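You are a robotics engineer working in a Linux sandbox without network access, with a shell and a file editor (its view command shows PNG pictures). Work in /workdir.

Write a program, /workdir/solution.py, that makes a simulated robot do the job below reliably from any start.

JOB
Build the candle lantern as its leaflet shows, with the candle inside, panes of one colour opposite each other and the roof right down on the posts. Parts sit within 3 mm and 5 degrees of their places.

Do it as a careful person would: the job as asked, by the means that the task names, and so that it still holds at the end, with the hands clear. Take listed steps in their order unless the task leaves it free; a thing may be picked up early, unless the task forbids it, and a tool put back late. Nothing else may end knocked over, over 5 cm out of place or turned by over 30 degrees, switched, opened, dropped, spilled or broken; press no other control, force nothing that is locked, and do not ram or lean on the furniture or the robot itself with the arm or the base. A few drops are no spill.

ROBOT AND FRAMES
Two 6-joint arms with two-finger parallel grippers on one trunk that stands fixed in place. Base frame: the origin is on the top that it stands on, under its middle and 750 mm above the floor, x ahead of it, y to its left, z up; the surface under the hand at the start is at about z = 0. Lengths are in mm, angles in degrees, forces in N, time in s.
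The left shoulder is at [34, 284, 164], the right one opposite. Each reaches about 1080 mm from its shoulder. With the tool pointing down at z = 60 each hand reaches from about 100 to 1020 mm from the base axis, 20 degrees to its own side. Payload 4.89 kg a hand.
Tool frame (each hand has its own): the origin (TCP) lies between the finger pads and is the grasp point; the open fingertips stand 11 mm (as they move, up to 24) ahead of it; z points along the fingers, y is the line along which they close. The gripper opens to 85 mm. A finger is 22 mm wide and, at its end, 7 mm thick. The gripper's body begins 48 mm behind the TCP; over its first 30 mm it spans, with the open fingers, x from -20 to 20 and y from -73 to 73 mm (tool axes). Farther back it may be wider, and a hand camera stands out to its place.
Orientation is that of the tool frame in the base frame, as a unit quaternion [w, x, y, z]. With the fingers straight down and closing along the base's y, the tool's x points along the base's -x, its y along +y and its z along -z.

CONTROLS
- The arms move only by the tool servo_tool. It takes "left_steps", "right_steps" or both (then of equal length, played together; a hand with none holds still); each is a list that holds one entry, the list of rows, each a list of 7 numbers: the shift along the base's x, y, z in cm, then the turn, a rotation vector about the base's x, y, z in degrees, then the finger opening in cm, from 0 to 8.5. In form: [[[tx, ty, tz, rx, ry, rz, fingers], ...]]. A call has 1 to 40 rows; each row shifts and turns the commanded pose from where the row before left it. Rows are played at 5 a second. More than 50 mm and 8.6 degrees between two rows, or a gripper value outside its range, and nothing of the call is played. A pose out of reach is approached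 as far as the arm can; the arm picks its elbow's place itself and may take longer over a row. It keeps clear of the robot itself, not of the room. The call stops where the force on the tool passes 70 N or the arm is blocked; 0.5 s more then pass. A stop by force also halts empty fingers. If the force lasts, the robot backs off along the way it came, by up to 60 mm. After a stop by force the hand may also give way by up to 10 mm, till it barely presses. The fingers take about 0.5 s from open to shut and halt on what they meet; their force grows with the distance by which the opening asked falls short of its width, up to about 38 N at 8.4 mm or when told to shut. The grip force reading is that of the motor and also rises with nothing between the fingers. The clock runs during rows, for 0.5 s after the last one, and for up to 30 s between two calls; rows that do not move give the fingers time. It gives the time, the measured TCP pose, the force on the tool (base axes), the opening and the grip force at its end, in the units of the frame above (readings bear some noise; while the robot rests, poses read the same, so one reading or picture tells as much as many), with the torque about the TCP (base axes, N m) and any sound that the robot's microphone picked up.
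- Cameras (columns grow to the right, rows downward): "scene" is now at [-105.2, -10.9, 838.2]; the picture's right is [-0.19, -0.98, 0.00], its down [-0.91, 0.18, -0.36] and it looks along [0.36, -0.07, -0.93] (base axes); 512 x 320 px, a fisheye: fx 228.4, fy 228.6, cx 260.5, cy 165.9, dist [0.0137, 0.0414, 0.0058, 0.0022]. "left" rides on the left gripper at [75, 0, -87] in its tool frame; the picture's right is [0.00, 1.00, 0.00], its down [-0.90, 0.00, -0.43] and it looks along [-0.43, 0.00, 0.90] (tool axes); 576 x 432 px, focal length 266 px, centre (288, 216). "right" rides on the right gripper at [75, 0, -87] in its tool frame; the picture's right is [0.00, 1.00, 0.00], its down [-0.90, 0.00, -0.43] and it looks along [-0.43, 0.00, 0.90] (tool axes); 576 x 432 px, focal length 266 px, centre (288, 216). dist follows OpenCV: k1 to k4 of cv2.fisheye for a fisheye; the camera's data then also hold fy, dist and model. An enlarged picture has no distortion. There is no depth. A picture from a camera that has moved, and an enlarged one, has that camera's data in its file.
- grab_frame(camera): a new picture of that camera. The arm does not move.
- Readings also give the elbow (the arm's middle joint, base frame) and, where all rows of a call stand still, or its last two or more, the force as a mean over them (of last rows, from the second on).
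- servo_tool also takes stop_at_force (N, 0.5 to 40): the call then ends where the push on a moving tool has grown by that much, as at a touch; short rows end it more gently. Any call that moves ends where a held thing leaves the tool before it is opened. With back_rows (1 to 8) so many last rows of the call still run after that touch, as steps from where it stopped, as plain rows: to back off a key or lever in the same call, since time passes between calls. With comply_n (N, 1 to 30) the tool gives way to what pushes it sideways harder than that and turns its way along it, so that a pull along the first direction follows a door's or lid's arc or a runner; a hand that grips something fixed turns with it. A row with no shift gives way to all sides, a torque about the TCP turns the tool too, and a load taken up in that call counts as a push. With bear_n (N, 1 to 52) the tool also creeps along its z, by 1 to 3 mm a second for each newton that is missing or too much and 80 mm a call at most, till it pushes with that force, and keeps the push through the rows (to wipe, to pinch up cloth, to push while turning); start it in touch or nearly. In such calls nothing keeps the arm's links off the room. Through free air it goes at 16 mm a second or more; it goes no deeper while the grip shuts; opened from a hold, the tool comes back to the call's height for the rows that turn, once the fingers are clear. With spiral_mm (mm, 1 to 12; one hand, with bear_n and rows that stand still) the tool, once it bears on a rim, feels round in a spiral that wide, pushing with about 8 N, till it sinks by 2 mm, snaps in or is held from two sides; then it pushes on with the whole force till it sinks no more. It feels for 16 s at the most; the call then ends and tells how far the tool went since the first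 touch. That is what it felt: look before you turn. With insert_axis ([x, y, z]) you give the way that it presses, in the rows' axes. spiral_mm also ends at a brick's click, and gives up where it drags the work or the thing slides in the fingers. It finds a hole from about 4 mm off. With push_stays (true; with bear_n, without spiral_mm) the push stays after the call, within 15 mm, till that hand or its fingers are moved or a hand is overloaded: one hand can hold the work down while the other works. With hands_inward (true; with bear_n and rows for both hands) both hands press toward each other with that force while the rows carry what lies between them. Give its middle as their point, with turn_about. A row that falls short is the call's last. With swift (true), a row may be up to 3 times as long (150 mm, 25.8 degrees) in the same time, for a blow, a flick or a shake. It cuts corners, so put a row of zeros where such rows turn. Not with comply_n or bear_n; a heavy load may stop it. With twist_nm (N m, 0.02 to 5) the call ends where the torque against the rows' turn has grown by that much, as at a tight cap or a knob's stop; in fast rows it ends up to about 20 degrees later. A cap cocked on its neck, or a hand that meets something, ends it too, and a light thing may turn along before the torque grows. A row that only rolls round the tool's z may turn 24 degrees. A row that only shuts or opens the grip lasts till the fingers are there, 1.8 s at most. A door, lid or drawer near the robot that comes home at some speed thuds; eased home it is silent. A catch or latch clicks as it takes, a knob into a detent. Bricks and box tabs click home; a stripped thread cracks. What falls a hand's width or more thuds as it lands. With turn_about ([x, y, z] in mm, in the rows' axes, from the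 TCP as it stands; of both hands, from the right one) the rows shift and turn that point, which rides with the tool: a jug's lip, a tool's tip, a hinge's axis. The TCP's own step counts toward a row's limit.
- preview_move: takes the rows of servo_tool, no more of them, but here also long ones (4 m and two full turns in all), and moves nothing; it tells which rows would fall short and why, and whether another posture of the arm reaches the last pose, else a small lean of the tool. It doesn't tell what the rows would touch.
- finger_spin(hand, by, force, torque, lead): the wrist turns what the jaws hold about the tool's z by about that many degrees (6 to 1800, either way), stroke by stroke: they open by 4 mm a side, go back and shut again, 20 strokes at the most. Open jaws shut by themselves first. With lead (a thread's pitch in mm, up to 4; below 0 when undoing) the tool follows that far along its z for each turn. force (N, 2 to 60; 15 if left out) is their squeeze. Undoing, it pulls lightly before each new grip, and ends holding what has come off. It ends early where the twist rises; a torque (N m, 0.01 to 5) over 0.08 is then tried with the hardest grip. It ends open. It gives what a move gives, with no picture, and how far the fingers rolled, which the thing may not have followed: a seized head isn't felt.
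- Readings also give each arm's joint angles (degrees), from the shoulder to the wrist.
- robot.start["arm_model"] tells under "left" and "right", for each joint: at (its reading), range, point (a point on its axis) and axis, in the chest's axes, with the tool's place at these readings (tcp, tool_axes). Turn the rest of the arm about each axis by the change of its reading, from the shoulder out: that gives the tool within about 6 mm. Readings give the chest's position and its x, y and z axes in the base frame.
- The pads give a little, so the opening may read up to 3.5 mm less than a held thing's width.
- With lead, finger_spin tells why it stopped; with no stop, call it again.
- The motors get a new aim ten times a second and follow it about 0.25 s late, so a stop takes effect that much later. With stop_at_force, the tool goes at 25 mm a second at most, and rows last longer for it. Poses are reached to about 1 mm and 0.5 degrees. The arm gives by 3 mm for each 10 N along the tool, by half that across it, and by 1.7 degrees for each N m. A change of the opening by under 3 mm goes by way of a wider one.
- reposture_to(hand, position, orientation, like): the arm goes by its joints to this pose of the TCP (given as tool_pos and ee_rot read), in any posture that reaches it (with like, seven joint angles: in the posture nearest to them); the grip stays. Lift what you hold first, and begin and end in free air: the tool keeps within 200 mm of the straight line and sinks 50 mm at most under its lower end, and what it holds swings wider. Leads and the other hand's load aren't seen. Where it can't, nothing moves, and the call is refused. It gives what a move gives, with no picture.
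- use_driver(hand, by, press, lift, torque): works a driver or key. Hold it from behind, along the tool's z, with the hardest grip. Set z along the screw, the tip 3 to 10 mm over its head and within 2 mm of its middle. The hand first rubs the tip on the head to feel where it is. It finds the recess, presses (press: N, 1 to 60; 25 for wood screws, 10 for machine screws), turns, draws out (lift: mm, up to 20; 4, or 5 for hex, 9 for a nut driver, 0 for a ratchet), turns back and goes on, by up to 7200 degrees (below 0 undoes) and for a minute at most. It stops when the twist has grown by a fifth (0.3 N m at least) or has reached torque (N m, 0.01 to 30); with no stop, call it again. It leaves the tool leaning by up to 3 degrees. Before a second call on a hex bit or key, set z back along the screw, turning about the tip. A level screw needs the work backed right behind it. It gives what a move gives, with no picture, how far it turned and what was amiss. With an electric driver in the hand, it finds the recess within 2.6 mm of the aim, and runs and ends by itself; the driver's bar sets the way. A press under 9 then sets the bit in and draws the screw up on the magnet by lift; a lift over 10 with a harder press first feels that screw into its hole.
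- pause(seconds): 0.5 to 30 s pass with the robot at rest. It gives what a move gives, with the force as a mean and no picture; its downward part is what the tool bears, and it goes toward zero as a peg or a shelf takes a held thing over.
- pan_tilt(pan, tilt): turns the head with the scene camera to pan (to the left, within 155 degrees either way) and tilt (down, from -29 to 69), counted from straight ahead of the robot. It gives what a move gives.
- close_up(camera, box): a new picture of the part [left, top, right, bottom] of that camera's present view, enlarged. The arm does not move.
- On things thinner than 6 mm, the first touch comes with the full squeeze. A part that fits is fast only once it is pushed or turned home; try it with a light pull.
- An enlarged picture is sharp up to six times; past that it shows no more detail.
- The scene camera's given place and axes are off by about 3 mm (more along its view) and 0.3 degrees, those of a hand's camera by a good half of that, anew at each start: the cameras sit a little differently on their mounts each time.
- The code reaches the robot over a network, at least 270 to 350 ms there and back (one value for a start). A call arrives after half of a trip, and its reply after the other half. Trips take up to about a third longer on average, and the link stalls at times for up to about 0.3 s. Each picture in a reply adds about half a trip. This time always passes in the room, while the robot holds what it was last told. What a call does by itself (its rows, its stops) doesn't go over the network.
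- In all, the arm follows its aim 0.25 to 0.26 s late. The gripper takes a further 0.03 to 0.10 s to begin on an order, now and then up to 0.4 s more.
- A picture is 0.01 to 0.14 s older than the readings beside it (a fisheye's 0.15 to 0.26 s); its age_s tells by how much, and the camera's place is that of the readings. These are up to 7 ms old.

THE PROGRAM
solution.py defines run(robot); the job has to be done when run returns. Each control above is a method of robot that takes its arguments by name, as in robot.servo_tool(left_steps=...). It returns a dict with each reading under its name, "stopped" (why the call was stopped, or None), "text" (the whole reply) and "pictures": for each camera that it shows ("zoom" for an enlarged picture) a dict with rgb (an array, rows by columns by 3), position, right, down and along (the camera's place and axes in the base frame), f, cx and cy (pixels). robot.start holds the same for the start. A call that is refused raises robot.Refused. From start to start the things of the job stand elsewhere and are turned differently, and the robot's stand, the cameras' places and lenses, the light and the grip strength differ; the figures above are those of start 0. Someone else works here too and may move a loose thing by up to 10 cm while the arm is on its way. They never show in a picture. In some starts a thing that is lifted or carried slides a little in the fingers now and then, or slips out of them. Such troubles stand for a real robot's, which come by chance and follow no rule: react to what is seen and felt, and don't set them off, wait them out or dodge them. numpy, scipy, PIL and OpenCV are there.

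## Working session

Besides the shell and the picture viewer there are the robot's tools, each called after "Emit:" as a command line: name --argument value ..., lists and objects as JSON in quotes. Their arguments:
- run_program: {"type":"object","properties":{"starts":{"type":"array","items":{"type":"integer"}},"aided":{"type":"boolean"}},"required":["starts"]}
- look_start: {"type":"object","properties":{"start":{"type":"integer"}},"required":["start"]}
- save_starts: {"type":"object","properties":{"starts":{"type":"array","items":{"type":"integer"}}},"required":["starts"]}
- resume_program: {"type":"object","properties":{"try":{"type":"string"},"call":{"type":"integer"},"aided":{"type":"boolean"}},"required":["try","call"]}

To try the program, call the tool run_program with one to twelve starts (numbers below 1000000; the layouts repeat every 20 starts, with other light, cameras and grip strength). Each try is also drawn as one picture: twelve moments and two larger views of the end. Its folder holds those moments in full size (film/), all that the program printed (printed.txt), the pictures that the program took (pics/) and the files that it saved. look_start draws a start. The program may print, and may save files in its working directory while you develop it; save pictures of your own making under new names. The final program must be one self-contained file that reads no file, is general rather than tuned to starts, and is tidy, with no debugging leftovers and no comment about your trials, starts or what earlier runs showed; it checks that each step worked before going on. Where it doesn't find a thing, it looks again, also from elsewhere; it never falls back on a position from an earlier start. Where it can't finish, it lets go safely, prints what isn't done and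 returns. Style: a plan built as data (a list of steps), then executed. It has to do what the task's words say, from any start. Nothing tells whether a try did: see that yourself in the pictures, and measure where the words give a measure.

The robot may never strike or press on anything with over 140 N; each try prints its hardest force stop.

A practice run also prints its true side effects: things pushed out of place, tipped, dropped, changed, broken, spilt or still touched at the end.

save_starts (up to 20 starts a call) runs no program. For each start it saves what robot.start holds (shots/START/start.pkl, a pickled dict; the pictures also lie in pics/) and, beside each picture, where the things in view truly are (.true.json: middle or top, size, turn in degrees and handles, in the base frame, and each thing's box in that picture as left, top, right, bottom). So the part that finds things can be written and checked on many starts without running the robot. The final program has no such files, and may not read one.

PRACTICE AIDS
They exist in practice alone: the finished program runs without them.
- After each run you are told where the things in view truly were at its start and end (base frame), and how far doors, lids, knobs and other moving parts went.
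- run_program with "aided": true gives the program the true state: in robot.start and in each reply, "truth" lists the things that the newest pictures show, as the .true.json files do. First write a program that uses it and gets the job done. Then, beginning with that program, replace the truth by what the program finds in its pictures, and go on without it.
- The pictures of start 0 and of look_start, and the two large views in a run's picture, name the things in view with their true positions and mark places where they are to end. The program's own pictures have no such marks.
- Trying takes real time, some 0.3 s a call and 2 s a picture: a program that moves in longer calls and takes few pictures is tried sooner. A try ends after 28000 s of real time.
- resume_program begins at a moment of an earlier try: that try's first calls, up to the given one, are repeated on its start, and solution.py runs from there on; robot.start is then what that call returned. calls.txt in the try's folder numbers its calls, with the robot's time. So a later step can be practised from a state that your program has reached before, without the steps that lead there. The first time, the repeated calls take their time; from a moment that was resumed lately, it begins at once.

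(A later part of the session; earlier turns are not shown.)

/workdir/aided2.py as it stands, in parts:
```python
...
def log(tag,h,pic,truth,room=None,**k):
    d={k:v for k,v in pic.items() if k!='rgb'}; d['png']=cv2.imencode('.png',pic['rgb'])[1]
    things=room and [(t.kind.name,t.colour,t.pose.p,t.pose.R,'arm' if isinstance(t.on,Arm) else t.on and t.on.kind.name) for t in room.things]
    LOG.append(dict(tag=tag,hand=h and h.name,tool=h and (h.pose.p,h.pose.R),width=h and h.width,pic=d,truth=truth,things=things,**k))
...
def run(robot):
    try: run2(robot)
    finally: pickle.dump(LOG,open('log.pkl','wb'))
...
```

Emit:
run_program --starts '[21,3,4,5,6,7,16,10]' --aided true

```text
start 21: the program ran to its end; ended at 468 s after 306 calls; force stops 0; side effects: none; picture: runs/014_start21/film.png
truly, at the start (base frame, mm): lantern base middle [224.0, -156.0, 14.0], turned 69.0 degrees; lantern post middle [409.0, 89.0, 69.0], turned -99.0 degrees; lantern post middle [418.0, 148.0, 69.0], turned -99.0 degrees; lantern post middle [359.0, 157.0, 69.0], turned -99.0 degrees; lantern post middle [349.0, 98.0, 69.0], turned -99.0 degrees; lantern pane middle [236.0, -364.0, 56.0], turned -67.0 degrees; lantern pane middle [325.0, -327.0, 56.0], turned -67.0 degrees; lantern pane middle [280.0, -345.0, 56.0], turned -67.0 degrees; lantern candle middle [22.0, -205.0, 28.0], turned -174.0 degrees; lantern roof middle [244.0, 40.0, 32.0], turned -174.0 degrees; lantern leaflet middle [509.0, -206.0, 133.0], turned -81.0 degrees; pane block middle [258.0, -354.0, 13.0], turned -67.0 degrees; post block middle [384.0, 123.0, 14.0], turned -99.0 degrees; wick rod middle [319.0, 316.0, 71.0], turned 90.0 degrees; wick rod middle [263.0, 318.0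, 71.0], turned 90.0 degrees; wick rod middle [317.0, 372.0, 71.0], turned 90.0 degrees
truly, at the end (base frame, mm): lantern base middle [224.0, -156.0, 14.0], turned 69.0 degrees; lantern post middle [201.0, -104.0, 69.0], turned -111.0 degrees; lantern post middle [276.0, -133.0, 69.0], turned -111.0 degrees; lantern post middle [247.0, -208.0, 69.0], turned -111.0 degrees; lantern post middle [172.0, -179.0, 69.0], turned 159.0 degrees; lantern pane middle [192.0, -382.0, 56.0], turned -67.0 degrees; lantern pane middle [239.0, -119.0, 76.0], turned -21.0 degrees; lantern pane middle [262.0, -170.0, 76.0], turned 69.0 degrees; lantern pane middle [211.0, -194.0, 76.0], turned -21.0 degrees; lantern candle middle [225.0, -156.0, 51.0], turned 160.0 degrees; lantern roof middle [224.0, -156.0, 152.0], turned 159.0 degrees; pane block middle [258.0, -354.0, 13.0], turned -67.0 degrees; lantern leaflet middle [509.0, -206.0, 133.0], turned -81.0 degrees; post block middle [384.0, 125.0, 14.0], turned -98.0 degrees; rod block middle [290.0, 345.0, 20.0], turned -90.0 degrees; taper rack leaflet middle [538.0, 570.0, 133.0], turned -90.0 degrees
{'lantern base': 1, 'lantern post': 4, 'lantern pane': 4, 'lantern candle': 1, 'lantern roof': 1, 'lantern leaflet': 1, 'pane block': 1, 'post block': 1, 'wick rod': 1}
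candle right [66. 32.  0.] [39. 32.  0.]
   seat True 8 [ 0.3  0.4 -0.1] [-1.52 -0.92  5.46]
post left [-9. -0.  0.] [-21.  -0.   0.]
   seat True 10 [-0.6 -0.2  0. ] [-0.43 -0.8   4.35]
post left [-9. -0.  0.] [-21.  -0.   0.]
  MOVED carried post block [384. 123.   0.] -99 [384.0, 125.0, 14.0] -98.0 0
   seat True 11 [-0.2  0.7  0.1] [ 0.02 -0.61  2.51]
post left [-8. -0.  0.] [-21.  -0.   0.]
   seat True 12 [-0.5  0.2 -0.1] [-0.44 -1.59  4.13]
post left [-8. -0.  0.] [-111.   -0.    0.]
   seat False 13 [ 0.4 -0.4 16.3] [ 0.   0.3 -0.6]
  TROUBLE no plan
pane right [-67.  -0.   0.] [69. -0.  0.]
   seat True 15 [0.6 0.1 0.1] [-1.18 -1.15  8.31]
pane left [-67.  -8.   0.] [-21.  -8.   0.]
   seat True 17 [ 0.4 -0.8  0.1] [-1.07  1.32  7.  ]
pane right [-67.  -0.   0.] [-21.  -0.   0.]
   seat True 17 [ 0.2 -0.6 -0.2] [-2.16 -0.53  8.75]
roof right [ 6. -0.  0.] [-21.  -0.   0.]
   seat True 18 [-0.2 -0.6  0.2] [ 0.49 -0.3   2.72]

start 3: the program ran to its end; ended at 508 s after 321 calls; force stops 0; side effects: none; picture: runs/014_start3/film.png
truly, at the start (base frame, mm): lantern base middle [170.0, 19.0, 14.0], turned 77.0 degrees; lantern post middle [348.0, 179.0, 69.0], turned -85.0 degrees; lantern post middle [343.0, 239.0, 69.0], turned -85.0 degrees; lantern post middle [283.0, 234.0, 69.0], turned -85.0 degrees; lantern post middle [288.0, 174.0, 69.0], turned -85.0 degrees; lantern pane middle [171.0, -254.0, 56.0], turned -69.0 degrees; lantern pane middle [216.0, -236.0, 56.0], turned -69.0 degrees; lantern pane middle [305.0, -202.0, 56.0], turned -69.0 degrees; lantern pane middle [261.0, -219.0, 56.0], turned -69.0 degrees; lantern candle middle [51.0, -165.0, 28.0], turned 172.0 degrees; lantern roof middle [174.0, 211.0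, 32.0], turned 80.0 degrees; lantern leaflet middle [463.0, -86.0, 133.0], turned -91.0 degrees; wick rod middle [269.0, 416.0, 71.0], turned 90.0 degrees; post block middle [315.0, 206.0, 14.0], turned -85.0 degrees; wick rod middle [267.0, 472.0, 71.0], turned 90.0 degrees; wick rod middle [213.0, 418.0, 71.0], turned 90.0 degrees
truly, at the end (base frame, mm): lantern base middle [170.0, 19.0, 14.0], turned 77.0 degrees; lantern post middle [199.0, -29.0, 69.0], turned -103.0 degrees; lantern post middle [121.0, -11.0, 69.0], turned -104.0 degrees; lantern post middle [218.0, 49.0, 69.0], turned -103.0 degrees; lantern post middle [140.0, 67.0, 69.0], turned -104.0 degrees; lantern pane middle [209.0, 10.0, 76.0], turned -104.0 degrees; lantern pane middle [161.0, -20.0, 76.0], turned -13.0 degrees; lantern pane middle [131.0, 29.0, 76.0], turned 77.0 degrees; lantern pane middle [182.0, 33.0, 129.0], turned 30.0 degrees; lantern candle middle [169.0, 19.0, 51.0], turned 167.0 degrees; lantern roof middle [166.0, 14.0, 159.0], turned -13.0 degrees; post block middle [315.0, 206.0, 14.0], turned -85.0 degrees; pane block middle [238.0, -228.0, 13.0], turned -69.0 degrees; lantern leaflet middle [463.0, -86.0, 133.0], turned -91.0 degrees
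{'lantern base': 1, 'lantern post': 4, 'lantern pane': 4, 'lantern candle': 1, 'lantern roof': 1, 'lantern leaflet': 1, 'wick rod': 1, 'post block': 1}
candle left [-8. -0.  0.] [-13.  -0.   0.]
   SLIDE held0 tool [ 0.7 -2.1 -0.5] world [-1.  -2.   0.5] tilt 0 dyaw 0 w 40.0 
   SLIDE carried tool [-0.  -2.4  0.2] world [-0.5 -2.4 -0.2] tilt 0 dyaw 0 w 40.0 
   SLIDE above tool [ 0.5 -2.9  0.2] world [-1.1 -2.7 -0.2] tilt 0 dyaw 0 w 40.0 
   seat True 6 [-0.4  0.3 -0.1] [0.36 0.42 2.  ]
   SLIDE seated tool [ 0.2 -2.1 -0.6] world [-0.6 -2.   0.6] tilt 0 dyaw 0 w 40.0 
post left [ 5. -0.  0.] [-13.  -0.   0.]
   seat True 7 [ 0.3 -0.1  0. ] [-1.07  1.71  5.35]
post left [5. 8. 0.] [-13.   8.   0.]
   seat True 8 [-0.1  0.5  1.4] [-0.63  2.89  5.9 ]
post left [5. 8. 0.] [-13.   8.   0.]
   SLIDE carried tool [-0.4 -0.3  2.8] world [-0.1 -0.3 -2.8] tilt 0 dyaw 0 w 17.9 
   SLIDE above tool [ 0.  -0.2  2.1] world [-0.4 -0.2 -2.1] tilt 0 dyaw 0 w 17.9 
   seat True 9 [-0.6 -0.3 -0. ] [0.3  0.42 3.04]
post right [ 5. -0.  0.] [-13.  -0.   0.]
   seat True 11 [-0.1 -0.2  0. ] [-0.35  2.71  3.03]
pane left [-69.  -0.   0.] [-103.   -0.    0.]
   seat True 12 [-0.2  0.1  0. ] [-0.49  1.67  5.  ]
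pane right [-69.  -0.   0.] [77. -0.  0.]
   seat True 13 [-0.5  0.9  0.1] [-1.23 -2.42  7.61]
pane left [-69.  -0.   0.] [-13.  -0.   0.]
   seat True 14 [-0.  -0.4  0. ] [-0.35  0.34  2.9 ]
pane right [-69.   8.   0.] [-13.   8.   0.]
   SLIDE carried tool [ 0.1 -0.4  7. ] world [-1.2 -0.2 -6.9] tilt 1 dyaw 0 w 3.1 
   SLIDE above tool [-0.  -0.7  6.2] world [-1.  -0.5 -6.1] tilt 1 dyaw 0 w 3.1 
   seat False 15 [-1.2  1.4 98.3] [0.2 0.1 0.6]
   SLIDE seated tool [-0.4 -0.6  5.4] world [-0.6 -0.5 -5.4] tilt 2 dyaw 0 w 3.1 
   BAD PLACE (array([ 0.7, 41.2, 76. ]), 1)
roof right [80. -0.  0.] [-13.  -0.   0.]
   seat False 16 [ 0.4  0.5 10. ] [-0.2  0.6 -0.6]
   BAD PLACE (array([ -5.8,   2.8, 159. ]), 7)

start 4: the program ran to its end; ended at 498 s after 324 calls; force stops 0; side effects: none; picture: runs/014_start4/film.png
truly, at the start (base frame, mm): lantern base middle [367.0, -112.0, 14.0], turned -26.0 degrees; lantern post middle [444.0, 103.0, 69.0], turned -66.0 degrees; lantern post middle [420.0, 158.0, 69.0], turned -66.0 degrees; lantern post middle [365.0, 133.0, 69.0], turned -66.0 degrees; lantern post middle [390.0, 78.0, 69.0], turned -66.0 degrees; lantern pane middle [331.0, -300.0, 56.0], turned -96.0 degrees; lantern pane middle [379.0, -305.0, 56.0], turned -96.0 degrees; lantern pane middle [475.0, -315.0, 56.0], turned -96.0 degrees; lantern pane middle [427.0, -310.0, 56.0], turned -96.0 degrees; lantern candle middle [240.0, -192.0, 28.0], turned -146.0 degrees; lantern roof middle [231.0, 112.0, 32.0], turned -84.0 degrees; lantern leaflet middle [643.0, -101.0, 133.0], turned -88.0 degrees; pane block middle [403.0, -307.0, 13.0], turned -96.0 degrees; post block middle [405.0, 118.0, 14.0], turned -66.0 degrees; wick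 rod middle [419.0, 316.0, 71.0], turned 90.0 degrees; wick rod middle [417.0, 372.0, 71.0], turned 90.0 degrees
truly, at the end (base frame, mm): lantern base middle [367.0, -112.0, 14.0], turned -26.0 degrees; lantern post middle [385.0, -165.0, 69.0], turned -116.0 degrees; lantern post middle [349.0, -58.0, 69.0], turned -116.0 degrees; lantern post middle [313.0, -130.0, 69.0], turned -26.0 degrees; lantern post middle [420.0, -93.0, 69.0], turned -116.0 degrees; lantern pane middle [385.0, -76.0, 76.0], turned 154.0 degrees; lantern pane middle [402.0, -130.0, 76.0], turned -116.0 degrees; lantern pane middle [350.0, -148.0, 76.0], turned 154.0 degrees; lantern pane middle [331.0, -95.0, 76.0], turned -116.0 degrees; lantern candle middle [368.0, -112.0, 51.0], turned -146.0 degrees; lantern roof middle [367.0, -111.0, 152.0], turned -116.0 degrees; post block middle [405.0, 118.0, 14.0], turned -65.0 degrees; pane block middle [405.0, -308.0, 13.0], turned -96.0 degrees; lantern leaflet middle [643.0, -101.0, 133.0], turned -88.0 degrees; rod block middle [390.0, 345.0, 20.0], turned -90.0 degrees; thumb nut middle [270.0, 370.0, 8.0], turned 90.0 degrees
{'lantern base': 1, 'lantern post': 4, 'lantern pane': 4, 'lantern candle': 1, 'lantern roof': 1, 'lantern leaflet': 1, 'pane block': 1, 'post block': 1, 'wick rod': 1}
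candle right [ 4. -0.  0.] [ 4. -0.  0.]
   seat True 4 [0.2 0.8 0.3] [-4.54  1.32  3.01]
post right [24. -0.  0.] [-26.  -0.   0.]
   seat True 5 [0.  0.2 0.9] [-4.33 -1.12  6.17]
post left [24. -0.  0.] [-26.  -0.   0.]
   SLIDE carried tool [-0.5  0.9  4.1] world [ 0.8  0.6 -4.1] tilt 0 dyaw 0 w 18.2 
   SLIDE above tool [-0.7  0.8  3.6] world [ 0.9  0.4 -3.6] tilt 0 dyaw 0 w 18.2 
   seat True 7 [-0.2 -0.5  0.2] [-1.05  2.82  5.75]
   SLIDE seated tool [-0.8  0.1  3.3] world [ 0.7 -0.3 -3.3] tilt 0 dyaw 0 w 18.2 
post left [-66.  -0.   0.] [-26.  -0.   0.]
   SLIDE above tool [-0.9  0.4  2.5] world [ 1.  -0.  -2.5] tilt 0 dyaw 0 w 17.7 
   seat True 8 [-0.1  0.2 -0.2] [-2.51  1.15  0.59]
   SLIDE seated tool [-0.8  0.4  1.8] world [ 0.9  0.  -1.8] tilt 1 dyaw 0 w 17.7 
post left [24. -0.  0.] [-26.  -0.   0.]
   seat True 9 [-0.5 -0.6  0.1] [-0.72  1.96  4.78]
pane right [84. -0.  0.] [-26.  -0.   0.]
   SLIDE carried tool [ 0.1 -0.1  2.2] world [-0.1 -0.1 -2.2] tilt 0 dyaw 0 w 3.0 
   SLIDE above tool [ 0.2 -0.4  2.5] world [-0.3 -0.3 -2.5] tilt 0 dyaw 0 w 3.0 
   seat True 10 [-0.5  0.1 -0.4] [-0.73  0.03  2.23]
   SLIDE seated tool [-0.  -0.1  2.1] world [-0.  -0.1 -2.1] tilt 0 dyaw 0 w 3.0 
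pane right [84. -0.  0.] [-26.  -0.   0.]
  MOVED carried pane rack [ 403. -307.    0.] -96 [405.0, -308.0, 13.0] -96.0 0
   SLIDE above tool [ 0.7 -2.3 -0.5] world [-1.6 -1.7  0.5] tilt 0 dyaw 0 w 2.8 
   seat True 11 [0.4 0.  0. ] [-1.55 -0.37  3.72]
   SLIDE seated tool [ 0.5 -2.4 -0. ] world [-1.5 -1.9 -0. ] tilt 0 dyaw 0 w 2.8 
pane right [84. -0.  0.] [64. -0.  0.]
   SLIDE carried tool [-0.1 -0.2  3.3] world [ 0.2 -0.  -3.3] tilt 0 dyaw 0 w 2.8 
   SLIDE above tool [-0.  -0.1  4.1] world [ 0.1 -0.  -4.1] tilt 0 dyaw 0 w 2.8 
   seat True 11 [-1.1 -0.4 -0.5] [ 0.01 -0.26  2.33]
   SLIDE seated tool [-0.  -0.3  3.6] world [ 0.2 -0.1 -3.6] tilt 0 dyaw 0 w 2.8 
pane right [84. -0.  0.] [64. -0.  0.]
   seat True 12 [-0.4 -0.4  0.1] [-1.4  -0.66  4.37]
roof right [ 6. -0.  0.] [-26.  -0.   0.]
   seat True 13 [-0.2  0.6 -0.2] [-0.87  0.01  4.07]

start 5: the program ran to its end; ended at 447 s after 293 calls; force stops 0; side effects: none; picture: runs/014_start5/film.png
truly, at the start (base frame, mm): lantern base middle [402.0, -76.0, 14.0], turned -9.0 degrees; lantern post middle [401.0, 164.0, 69.0], turned -127.0 degrees; lantern post middle [437.0, 212.0, 69.0], turned -127.0 degrees; lantern post middle [388.0, 248.0, 69.0], turned -127.0 degrees; lantern post middle [353.0, 200.0, 69.0], turned -127.0 degrees; lantern pane middle [273.0, -253.0, 56.0], turned -78.0 degrees; lantern pane middle [320.0, -243.0, 56.0], turned -78.0 degrees; lantern pane middle [414.0, -223.0, 56.0], turned -78.0 degrees; lantern pane middle [367.0, -233.0, 56.0], turned -78.0 degrees; lantern candle middle [166.0, -104.0, 28.0], turned -80.0 degrees; lantern roof middle [102.0, 112.0, 32.0], turned -1.0 degrees; lantern leaflet middle [587.0, -10.0, 133.0], turned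 -91.0 degrees; post block middle [395.0, 206.0, 14.0], turned -127.0 degrees; pane block middle [343.0, -238.0, 13.0], turned -78.0 degrees; rod block middle [340.0, 445.0, 20.0], turned -90.0 degrees
truly, at the end (base frame, mm): lantern base middle [402.0, -76.0, 14.0], turned -9.0 degrees; lantern post middle [369.0, -30.0, 69.0], turned -99.0 degrees; lantern post middle [448.0, -43.0, 69.0], turned -99.0 degrees; lantern post middle [356.0, -109.0, 69.0], turned 171.0 degrees; lantern post middle [435.0, -122.0, 69.0], turned -99.0 degrees; lantern pane middle [363.0, -69.0, 76.0], turned 81.0 degrees; lantern pane middle [408.0, -36.0, 76.0], turned -9.0 degrees; lantern pane middle [441.0, -82.0, 76.0], turned 81.0 degrees; lantern candle middle [402.0, -77.0, 51.0], turned -68.0 degrees; lantern roof middle [401.0, -76.0, 152.0], turned -99.0 degrees; lantern leaflet middle [587.0, -10.0, 133.0], turned -91.0 degrees; pane block middle [343.0, -238.0, 13.0], turned -78.0 degrees; post block middle [395.0, 206.0, 14.0], turned -127.0 degrees; rod block middle [340.0, 445.0, 20.0], turned -90.0 degrees
{'lantern base': 1, 'lantern post': 4, 'lantern pane': 4, 'lantern candle': 1, 'lantern roof': 1, 'lantern leaflet': 1, 'post block': 1, 'pane block': 1, 'rod block': 1, 'wick rod': 1}
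candle left [-20.  -0.   0.] [-9. -0.  0.]
   seat True 4 [-0.4 -0.4 -0. ] [-1.32  1.66  5.11]
post left [-37.  -0.   0.] [-9. -0.  0.]
   seat True 5 [ 0.3  0.1 -0.3] [-0.6   0.72  3.76]
post left [-37.  -0.   0.] [-9. -0.  0.]
   seat True 5 [ 0.4 -0.7 -0.2] [-2.01 -1.52  5.1 ]
post left [53. -0.  0.] [-9. -0.  0.]
   seat True 6 [0.3 0.4 0. ] [-0.71  1.28  5.13]
post left [-37.  -0.   0.] [-9. -0.  0.]
   seat True 7 [-0.7 -0.2  0.1] [-0.68 -0.03  3.55]
pane right [-78.  -0.   0.] [-9. -0.  0.]
   seat True 9 [-0.2  0.5  0.1] [-1.58 -0.92  5.12]
pane right [-78.  -0.   0.] [-9. -0.  0.]
   seat True 10 [ 0.1 -0.1  0.3] [-2.58  0.45  7.12]
pane right [-78.  -0.   0.] [81. -0.  0.]
   seat True 11 [0.4 0.1 0.3] [-1.06 -1.38  5.37]
pane right [-78.  -0.   0.] [81. -0.  0.]
   seat True 12 [ 0.2 -0.   0.3] [-0.79 -1.08  4.63]
roof right [89. -0.  0.] [-9. -0.  0.]
   seat True 12 [-0.3 -0.2  0. ] [-0.31  0.13  2.36]

start 6: the program ran to its end; ended at 435 s after 298 calls; force stops 0; side effects: none; picture: runs/014_start6/film.png
truly, at the start (base frame, mm): lantern base middle [311.0, 25.0, 14.0], turned -13.0 degrees; lantern post middle [410.0, 225.0, 69.0], turned -59.0 degrees; lantern post middle [379.0, 277.0, 69.0], turned -59.0 degrees; lantern post middle [328.0, 245.0, 69.0], turned -59.0 degrees; lantern post middle [359.0, 194.0, 69.0], turned -59.0 degrees; lantern pane middle [334.0, -231.0, 56.0], turned -96.0 degrees; lantern pane middle [382.0, -236.0, 56.0], turned -96.0 degrees; lantern pane middle [477.0, -246.0, 56.0], turned -96.0 degrees; lantern pane middle [429.0, -241.0, 56.0], turned -96.0 degrees; lantern candle middle [251.0, -95.0, 28.0], turned 119.0 degrees; lantern roof middle [148.0, 70.0, 32.0], turned 106.0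 degrees; pane block middle [405.0, -238.0, 13.0], turned -96.0 degrees; lantern leaflet middle [625.0, -25.0, 133.0], turned -89.0 degrees; post block middle [369.0, 235.0, 14.0], turned -59.0 degrees; rod block middle [390.0, 445.0, 20.0], turned -90.0 degrees
truly, at the end (base frame, mm): lantern base middle [311.0, 25.0, 14.0], turned -13.0 degrees; lantern post middle [359.0, 55.0, 69.0], turned -103.0 degrees; lantern post middle [281.0, 73.0, 69.0], turned -103.0 degrees; lantern post middle [263.0, -5.0, 69.0], turned -13.0 degrees; lantern post middle [341.0, -23.0, 69.0], turned -103.0 degrees; lantern pane middle [302.0, -14.0, 76.0], turned 167.0 degrees; lantern pane middle [272.0, 35.0, 76.0], turned -103.0 degrees; lantern pane middle [320.0, 64.0, 76.0], turned 167.0 degrees; lantern pane middle [351.0, 17.0, 76.0], turned -103.0 degrees; lantern candle middle [310.0, 25.0, 51.0], turned 107.0 degrees; lantern roof middle [310.0, 25.0, 152.0], turned 77.0 degrees; wick rod middle [419.0, 416.0, 71.0], turned 90.0 degrees; wick rod middle [363.0, 418.0, 71.0], turned 90.0 degrees; post block middle [369.0, 235.0, 14.0], turned -59.0 degrees; pane block middle [405.0, -238.0, 13.0], turned -96.0 degrees; rod block middle [390.0, 445.0, 20.0], turned -90.0 degrees
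{'lantern base': 1, 'lantern post': 4, 'lantern pane': 4, 'lantern candle': 1, 'lantern roof': 1, 'pane block': 1, 'lantern leaflet': 1, 'post block': 1, 'rod block': 1, 'wick rod': 1}
candle left [-1. -0.  0.] [-13.  -0.   0.]
   seat True 4 [-0.7  0.4  0.3] [1.26 1.4  5.03]
post left [31. -0.  0.] [-13.  -0.   0.]
   seat False 5 [ 0.6  0.2 16.5] [0.4 1.  0.9]
post left [31. -0.  0.] [-13.  -0.   0.]
   seat True 6 [ 0.   0.4 -0.2] [-1.03  1.12  5.48]
post left [-59.  -0.   0.] [-13.  -0.   0.]
   seat True 7 [ 0.4 -0.5 -0.1] [-1.02  0.97  5.76]
post left [31. -0.  0.] [-13.  -0.   0.]
   seat False 7 [ 1.3 -0.2 16.2] [0.5 0.3 0.6]
pane right [84. -0.  0.] [-13.  -0.   0.]
   seat True 9 [-0.1 -0.2  0. ] [ 0.02 -0.77  5.33]
pane right [84. -0.  0.] [-13.  -0.   0.]
   seat True 10 [ 0.4 -0.3  0.1] [-0.99 -0.61  4.87]
pane right [84. -0.  0.] [77. -0.  0.]
   seat True 11 [-0.4  0.6  0.1] [-0.66 -0.4   5.57]
pane right [84. -0.  0.] [77. -0.  0.]
   seat True 11 [0.6 0.4 0. ] [-0.45 -0.35  4.73]
roof right [16. -0.  0.] [-13.  -0.   0.]
   seat True 12 [-0.1 -0.2 -0.1] [-0.51  0.16  5.28]

start 7: the program ran to its end; ended at 503 s after 331 calls; force stops 0; side effects: none; picture: runs/014_start7/film.png
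truly, at the start (base frame, mm): lantern base middle [284.0, -32.0, 14.0], turned 49.0 degrees; lantern post middle [413.0, 101.0, 69.0], turned -112.0 degrees; lantern post middle [436.0, 156.0, 69.0], turned -112.0 degrees; lantern post middle [380.0, 179.0, 69.0], turned -112.0 degrees; lantern post middle [358.0, 123.0, 69.0], turned -112.0 degrees; lantern pane middle [288.0, -209.0, 56.0], turned -125.0 degrees; lantern pane middle [328.0, -237.0, 56.0], turned -125.0 degrees; lantern pane middle [407.0, -292.0, 56.0], turned -125.0 degrees; lantern pane middle [367.0, -264.0, 56.0], turned -125.0 degrees; lantern candle middle [160.0, -69.0, 28.0], turned -28.0 degrees; lantern roof middle [143.0, 151.0, 32.0], turned -58.0 degrees; post block middle [397.0, 140.0, 14.0], turned -112.0 degrees; lantern leaflet middle [585.0, -56.0, 133.0], turned -92.0 degrees; pane block middle [348.0, -251.0, 13.0], turned -125.0 degrees; wick rod middle [311.0, 472.0, 71.0], turned 90.0 degrees; rod block middle [340.0, 445.0, 20.0], turned -90.0 degrees
truly, at the end (base frame, mm): lantern base middle [284.0, -32.0, 14.0], turned 49.0 degrees; lantern post middle [280.0, 25.0, 69.0], turned -131.0 degrees; lantern post middle [228.0, -36.0, 69.0], turned -130.0 degrees; lantern post middle [341.0, -28.0, 69.0], turned -131.0 degrees; lantern post middle [289.0, -88.0, 69.0], turned -131.0 degrees; lantern pane middle [359.0, -130.0, 2.0], turned -59.0 degrees; lantern pane middle [310.0, -1.0, 76.0], turned 139.0 degrees; lantern pane middle [253.0, -5.0, 76.0], turned -131.0 degrees; lantern pane middle [258.0, -62.0, 76.0], turned 139.0 degrees; lantern candle middle [284.0, -32.0, 51.0], turned -42.0 degrees; lantern roof middle [282.0, -32.0, 152.0], turned -131.0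 degrees; post block middle [396.0, 139.0, 14.0], turned -110.0 degrees; pane block middle [348.0, -251.0, 13.0], turned -125.0 degrees; lantern leaflet middle [585.0, -56.0, 133.0], turned -92.0 degrees
rn candle': 1, 'lantern roof': 1, 'post block': 1, 'lantern leaflet': 1, 'pane block': 1, 'wick rod': 1, 'rod block': 1}
candle left [ 2. -0.  0.] [-11.  -0.   0.]
   seat True 4 [ 0.   0.6 -0.3] [0.2  2.54 8.02]
post left [-22.  -0.   0.] [-41.  -0.   0.]
   seat True 5 [-0.3  0.3  0.1] [2.19 0.7  4.62]
post left [-22.  -0.   0.] [-41.  -0.   0.]
   SLIDE carried tool [-0.1  2.1  2. ] world [ 1.5  1.5 -2. ] tilt 0 dyaw 0 w 18.1 
   SLIDE above tool [0.4 1.8 2.2] world [ 0.9  1.6 -2.2] tilt 0 dyaw 0 w 18.1 
   seat True 6 [ 0.4 -1.4  0.5] [-0.71  2.74  5.99]
   SLIDE seated tool [0.3 1.9 2.2] world [ 1.   1.7 -2.2] tilt 1 dyaw 0 w 18.1 
post left [-22.  -0.   0.] [-41.  -0.   0.]
   seat True 6 [0.  0.6 1. ] [2.19 1.86 7.4 ]
post left [-22.  -0.   0.] [-41.  -0.   0.]
  MOVED held0 post block [397. 140.   0.] -112 [396.0, 139.0, 14.0] -110.0 0
   SLIDE held0 tool [-0.2 -2.3 -0.5] world [-0.7 -2.2  0.5] tilt 0 dyaw 1 w 18.1 
   SLIDE carried tool [-0.3 -1.9  2.2] world [-1.  -1.6 -2.2] tilt 0 dyaw 1 w 18.1 
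   SLIDE above tool [-0.3 -2.2  2.1] world [-1.2 -1.9 -2.1] tilt 0 dyaw 1 w 18.1 
   seat True 7 [0.8 0.  0.3] [-0.17  0.7   8.07]
   SLIDE seated tool [-0.7 -1.6  1.9] world [-0.5 -1.7 -1.9] tilt 1 dyaw 0 w 18.1 
pane right [55. -0.  0.] [49. -0.  0.]
   seat False 9 [ -0.8   1.  100. ] [-0.6 -0.7  0.9]
   BAD PLACE (array([  8.3, -33.9, 147. ]), 51)
pane right [55. -0.  0.] [49. -0.  0.]
   SLIDE carried tool [ 0.5  1.4 13.9] world [ -1.4   0.6 -13.9] tilt 0 dyaw 0 w 2.7 
   SLIDE above tool [ 0.4  2.2 14. ] world [ -2.    1.2 -14. ] tilt 0 dyaw 0 w 2.7 
   seat True 9 [-0.5 -0.2 -0.1] [ 0.35 -0.57  2.54]
   SLIDE seated tool [ 0.9  2.3 13.9] world [ -2.3   0.9 -13.9] tilt 0 dyaw 0 w 2.7 
pane right [55. -0.  0.] [-41.  -0.   0.]
   seat True 10 [0.  1.5 0. ] [-0.42 -0.8   7.67]
pane right [55. -0.  0.] [-41.  -0.   0.]
   SLIDE carried tool [-0.4  0.1 10.3] world [  0.4  -0.2 -10.3] tilt 0 dyaw 0 w 2.8 
   SLIDE above tool [-0.1  0.1 11.1] world [  0.1  -0.  -11.1] tilt 0 dyaw 0 w 2.8 
   seat True 11 [ 0.5  0.4 -0.1] [-1.66  0.93  5.04]
   SLIDE seated tool [-0.  -0.2 11. ] world [ -0.1  -0.2 -11. ] tilt 0 dyaw 0 w 2.8 
roof right [122.  -0.   0.] [49. -0.  0.]
   SLIDE held0 tool [-0.2  2.2 -0. ] world [-2. -1.  0.] tilt 0 dyaw 0 w 25.9 
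   SLIDE above tool [-1.   1.9  0.2] world [-0.9  2.  -0.2] tilt 0 dyaw 0 w 25.9 
   seat True 12 [-0.6  0.1  0. ] [0.48 0.09 2.16]
   SLIDE seated tool [-0.5  2.3 -0. ] world [-1.4  1.8  0. ] tilt 0 dyaw 0 w 25.9

start 16: the program ran to its end; ended at 475 s after 309 calls; force stops 0; side effects: none; picture: runs/014_start16/film.png
truly, at the start (base frame, mm): lantern base middle [401.0, -282.0, 14.0], turned 144.0 degrees; lantern post middle [451.0, -111.0, 69.0], turned -93.0 degrees; lantern post middle [454.0, -51.0, 69.0], turned -93.0 degrees; lantern post middle [394.0, -48.0, 69.0], turned -93.0 degrees; lantern post middle [391.0, -108.0, 69.0], turned -93.0 degrees; lantern pane middle [269.0, -553.0, 56.0], turned -66.0 degrees; lantern pane middle [313.0, -534.0, 56.0], turned -66.0 degrees; lantern pane middle [401.0, -495.0, 56.0], turned -66.0 degrees; lantern pane middle [357.0, -515.0, 56.0], turned -66.0 degrees; lantern candle middle [223.0, -273.0, 28.0], turned 58.0 degrees; lantern roof middle [93.0, -236.0, 32.0], turned 100.0 degrees; wick rod middle [419.0, 116.0, 71.0], turned 90.0 degrees; lantern leaflet middle [619.0, -227.0, 133.0], turned -88.0 degrees; wick rod middle [417.0, 172.0, 71.0], turned 90.0 degrees; post block middle [423.0, -80.0, 14.0], turned -93.0 degrees; rod block middle [390.0, 145.0, 20.0], turned -90.0 degrees
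truly, at the end (base frame, mm): lantern base middle [401.0, -282.0, 14.0], turned 144.0 degrees; lantern post middle [457.0, -273.0, 69.0], turned -126.0 degrees; lantern post middle [392.0, -226.0, 69.0], turned -126.0 degrees; lantern post middle [410.0, -338.0, 69.0], turned -126.0 degrees; lantern post middle [345.0, -291.0, 69.0], turned -126.0 degrees; lantern pane middle [439.0, -299.0, 130.0], turned 104.0 degrees; lantern pane middle [378.0, -315.0, 76.0], turned -36.0 degrees; lantern pane middle [369.0, -258.0, 76.0], turned 54.0 degrees; lantern candle middle [401.0, -281.0, 51.0], turned -6.0 degrees; lantern roof middle [392.0, -279.0, 158.0], turned -36.0 degrees; post block middle [423.0, -79.0, 14.0], turned -93.0 degrees; wick rod middle [361.0, 172.0, 71.0], turned 90.0 degrees; pane block middle [335.0, -525.0, 13.0], turned -66.0 degrees; wick rod middle [417.0, 172.0, 71.0], turned 90.0 degrees; lantern leaflet middle [619.0, -227.0, 133.0], turned -88.0 degrees; wick rod middle [363.0, 118.0, 71.0], turned 90.0 degrees
{'lantern base': 1, 'lantern post': 4, 'lantern pane': 4, 'lantern candle': 1, 'lantern roof': 1, 'wick rod': 1, 'lantern leaflet': 1, 'post block': 1, 'rod block': 1, 'pane block': 1, 'rack base': 1}
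candle right [58.  8.  0.] [-6.  8.  0.]
   seat True 6 [ 0.4 -0.1 -0.2] [-0.76 -3.76  3.36]
post right [-3. -0.  0.] [-36.  -0.   0.]
   seat True 6 [0.7 1.3 0.1] [-1.34 -0.27  5.17]
post right [-3. -0.  0.] [-36.  -0.   0.]
   seat True 7 [ 0.1  0.5 -0.1] [-0.3   0.25  3.29]
post right [-3. -0.  0.] [-36.  -0.   0.]
   seat True 8 [-0.7 -0.4 -0.1] [1.67 0.73 2.76]
post right [-3. -0.  0.] [-36.  -0.   0.]
   seat True 9 [0.1 0.4 0.1] [-2.43 -3.48  5.84]
pane right [-66.   8.   0.] [-36.   8.   0.]
   seat True 9 [ 0.2 -0.3  0.1] [-0.34 -0.24  2.5 ]
pane right [-66.  -0.   0.] [-36.  -0.   0.]
   seat True 10 [ 0.3  0.6 -0. ] [-2.23  0.23  7.99]
pane right [-66.  -0.   0.] [54. -0.  0.]
   seat False 11 [  1.5  -0.1 100. ] [0.7 0.1 1. ]
   BAD PLACE (array([ -0. , -40.8,  76. ]), 2)
pane right [-66.  -0.   0.] [54. -0.  0.]
   seat True 11 [ 0.2 -0.9 -0. ] [-1.07 -0.06  5.69]
roof right [100.  24.   0.] [-36.  24.   0.]
   seat False 12 [0.3 0.5 6.4] [-1.5 -0.2  1.7]
   SLIDE seated tool [-1.   0.6 -2.2] world [ 1.8 -0.6  1.6] tilt 5 dyaw 0 w 26.1 
   BAD PLACE (array([  9. ,   2.9, 158. ]), 7)

start 10: the program ran to its end; ended at 479 s after 325 calls; force stops 0; side effects: none; picture: runs/014_start10/film.png
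truly, at the start (base frame, mm): lantern base middle [264.0, -40.0, 14.0], turned -60.0 degrees; lantern post middle [286.0, 106.0, 69.0], turned -88.0 degrees; lantern post middle [283.0, 166.0, 69.0], turned -88.0 degrees; lantern post middle [223.0, 164.0, 69.0], turned -88.0 degrees; lantern post middle [226.0, 104.0, 69.0], turned -88.0 degrees; lantern pane middle [174.0, -242.0, 56.0], turned -97.0 degrees; lantern pane middle [221.0, -248.0, 56.0], turned -97.0 degrees; lantern pane middle [317.0, -259.0, 56.0], turned -97.0 degrees; lantern pane middle [269.0, -253.0, 56.0], turned -97.0 degrees; lantern candle middle [80.0, -68.0, 28.0], turned 102.0 degrees; lantern roof middle [55.0, 129.0, 32.0], turned 166.0 degrees; lantern leaflet middle [473.0, -30.0, 133.0], turned -93.0 degrees; pane block middle [245.0, -250.0, 13.0], turned -97.0 degrees; wick rod middle [269.0, 416.0, 71.0], turned 90.0 degrees; post block middle [254.0, 135.0, 14.0], turned -88.0 degrees; wick rod middle [267.0, 472.0, 71.0], turned 90.0 degrees
truly, at the end (base frame, mm): lantern base middle [264.0, -40.0, 14.0], turned -60.0 degrees; lantern post middle [319.0, -54.0, 69.0], turned -61.0 degrees; lantern post middle [279.0, 15.0, 69.0], turned -60.0 degrees; lantern post middle [209.0, -26.0, 69.0], turned -60.0 degrees; lantern post middle [249.0, -94.0, 69.0], turned -60.0 degrees; lantern pane middle [299.0, -20.0, 76.0], turned -60.0 degrees; lantern pane middle [245.0, -5.0, 76.0], turned 30.0 degrees; lantern pane middle [229.0, -60.0, 76.0], turned -60.0 degrees; lantern pane middle [283.0, -74.0, 76.0], turned -150.0 degrees; lantern candle middle [263.0, -40.0, 51.0], turned 150.0 degrees; lantern roof middle [266.0, -41.0, 152.0], turned -150.0 degrees; post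 block middle [254.0, 135.0, 14.0], turned -88.0 degrees; pane block middle [244.0, -250.0, 13.0], turned -97.0 degrees; lantern leaflet middle [473.0, -30.0, 133.0], turned -93.0 degrees
{'lantern base': 1, 'lantern post': 4, 'lantern pane': 4, 'lantern candle': 1, 'lantern roof': 1, 'lantern leaflet': 1, 'pane block': 1, 'wick rod': 1, 'post block': 1}
candle left [-48.  16.   0.] [-0. 16.  0.]
   seat True 6 [-0.3  0.4  0.2] [1.6  2.16 4.61]
post right [ 2. -0.  0.] [30. -0.  0.]
   seat True 8 [0.7 0.5 0.1] [-0.5  -0.26  2.18]
post right [ 2. -0.  0.] [30. -0.  0.]
   seat True 9 [0.3 0.3 0.1] [-0.99 -1.3   4.87]
post right [2. 8. 0.] [30.  8.  0.]
   seat True 10 [0.4 0.6 0. ] [-0.33  0.02  2.61]
post right [2. 8. 0.] [30.  8. -0.]
   seat True 11 [-0.5 -0.3  0.1] [ 2.82 -0.46  5.41]
pane left [-97.  -0.   0.] [-60.  -0.   0.]
   seat True 12 [ 0.2  1.1 -0.1] [-0.97  1.7   7.71]
pane left [-97.  -0.   0.] [-60.  -0.   0.]
   seat True 13 [ 0.   0.7 -0.2] [-0.41 -0.49  4.23]
pane left [-97.  -0.   0.] [30. -0.  0.]
   seat True 14 [0.1 0.4 0.1] [-0.53 -0.06  1.82]
pane right [83. -0.  0.] [30. -0.  0.]
   seat True 14 [-0.6 -0.  -0.2] [-0.39 -1.98  5.94]
roof right [-14.   8.   0.] [30.  8. -0.]
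   seat True 15 [ 0.4  1.  -0.1] [-0.73  0.12  2.31]
   SLIDE seated tool [-0.3 -2.6 -0.2] world [ 1.6 -2.1  0.1] tilt 0 dyaw 0 w 25.8
```

```bash
cd /workdir && cat > logs.py <<'EOF'
import pickle,cv2,numpy as np,glob,re
from PIL import Image
def load(run):
    L=pickle.load(open(run+'/log.pkl','rb'))
    for i,l in enumerate(L): l['i']=i; l['run']=run.split('/')[-1]
    return L
def rgb(l): return cv2.imdecode(l['pic']['png'],1)
def sheet(ims,nc,out='pics/a.png',size=(576,432),labels=None):
    o=[]
    for k,im in enumerate(ims):
        im=cv2.resize(im,size,interpolation=cv2.INTER_AREA) if size else im.copy()
        if labels: cv2.putText(im,labels[k],(5,16),0,.5,(255,255,0),1)
        o.append(im)
    while len(o)%nc: o.append(o[0]*0)
    Image.fromarray(np.vstack([np.hstack(o[k:k+nc]) for k in range(0,len(o),nc)])).save(out)
RUNS=sorted(glob.glob('runs/011_*')+glob.glob('runs/014_*'))
EOF
python3 - <<'EOF'
import os; os.chdir('/workdir')
from logs import *
a=[];b=[];la=[];lb=[]
for r in RUNS:
    L=load(r)
    s=[l for l in L if l['tag']=='survey']; a+=[rgb(l) for l in s]; la+=[l['run']+l['hand'] for l in s]
    s=[l for l in L if l['tag']=='scene'][2]; b.append(rgb(s)); lb.append(s['run'])
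sheet(a,4,'pics/a.png',(480,360),la); sheet(b,4,'pics/b.png',(480,480),lb)
EOF
```

```text
(no output)
```

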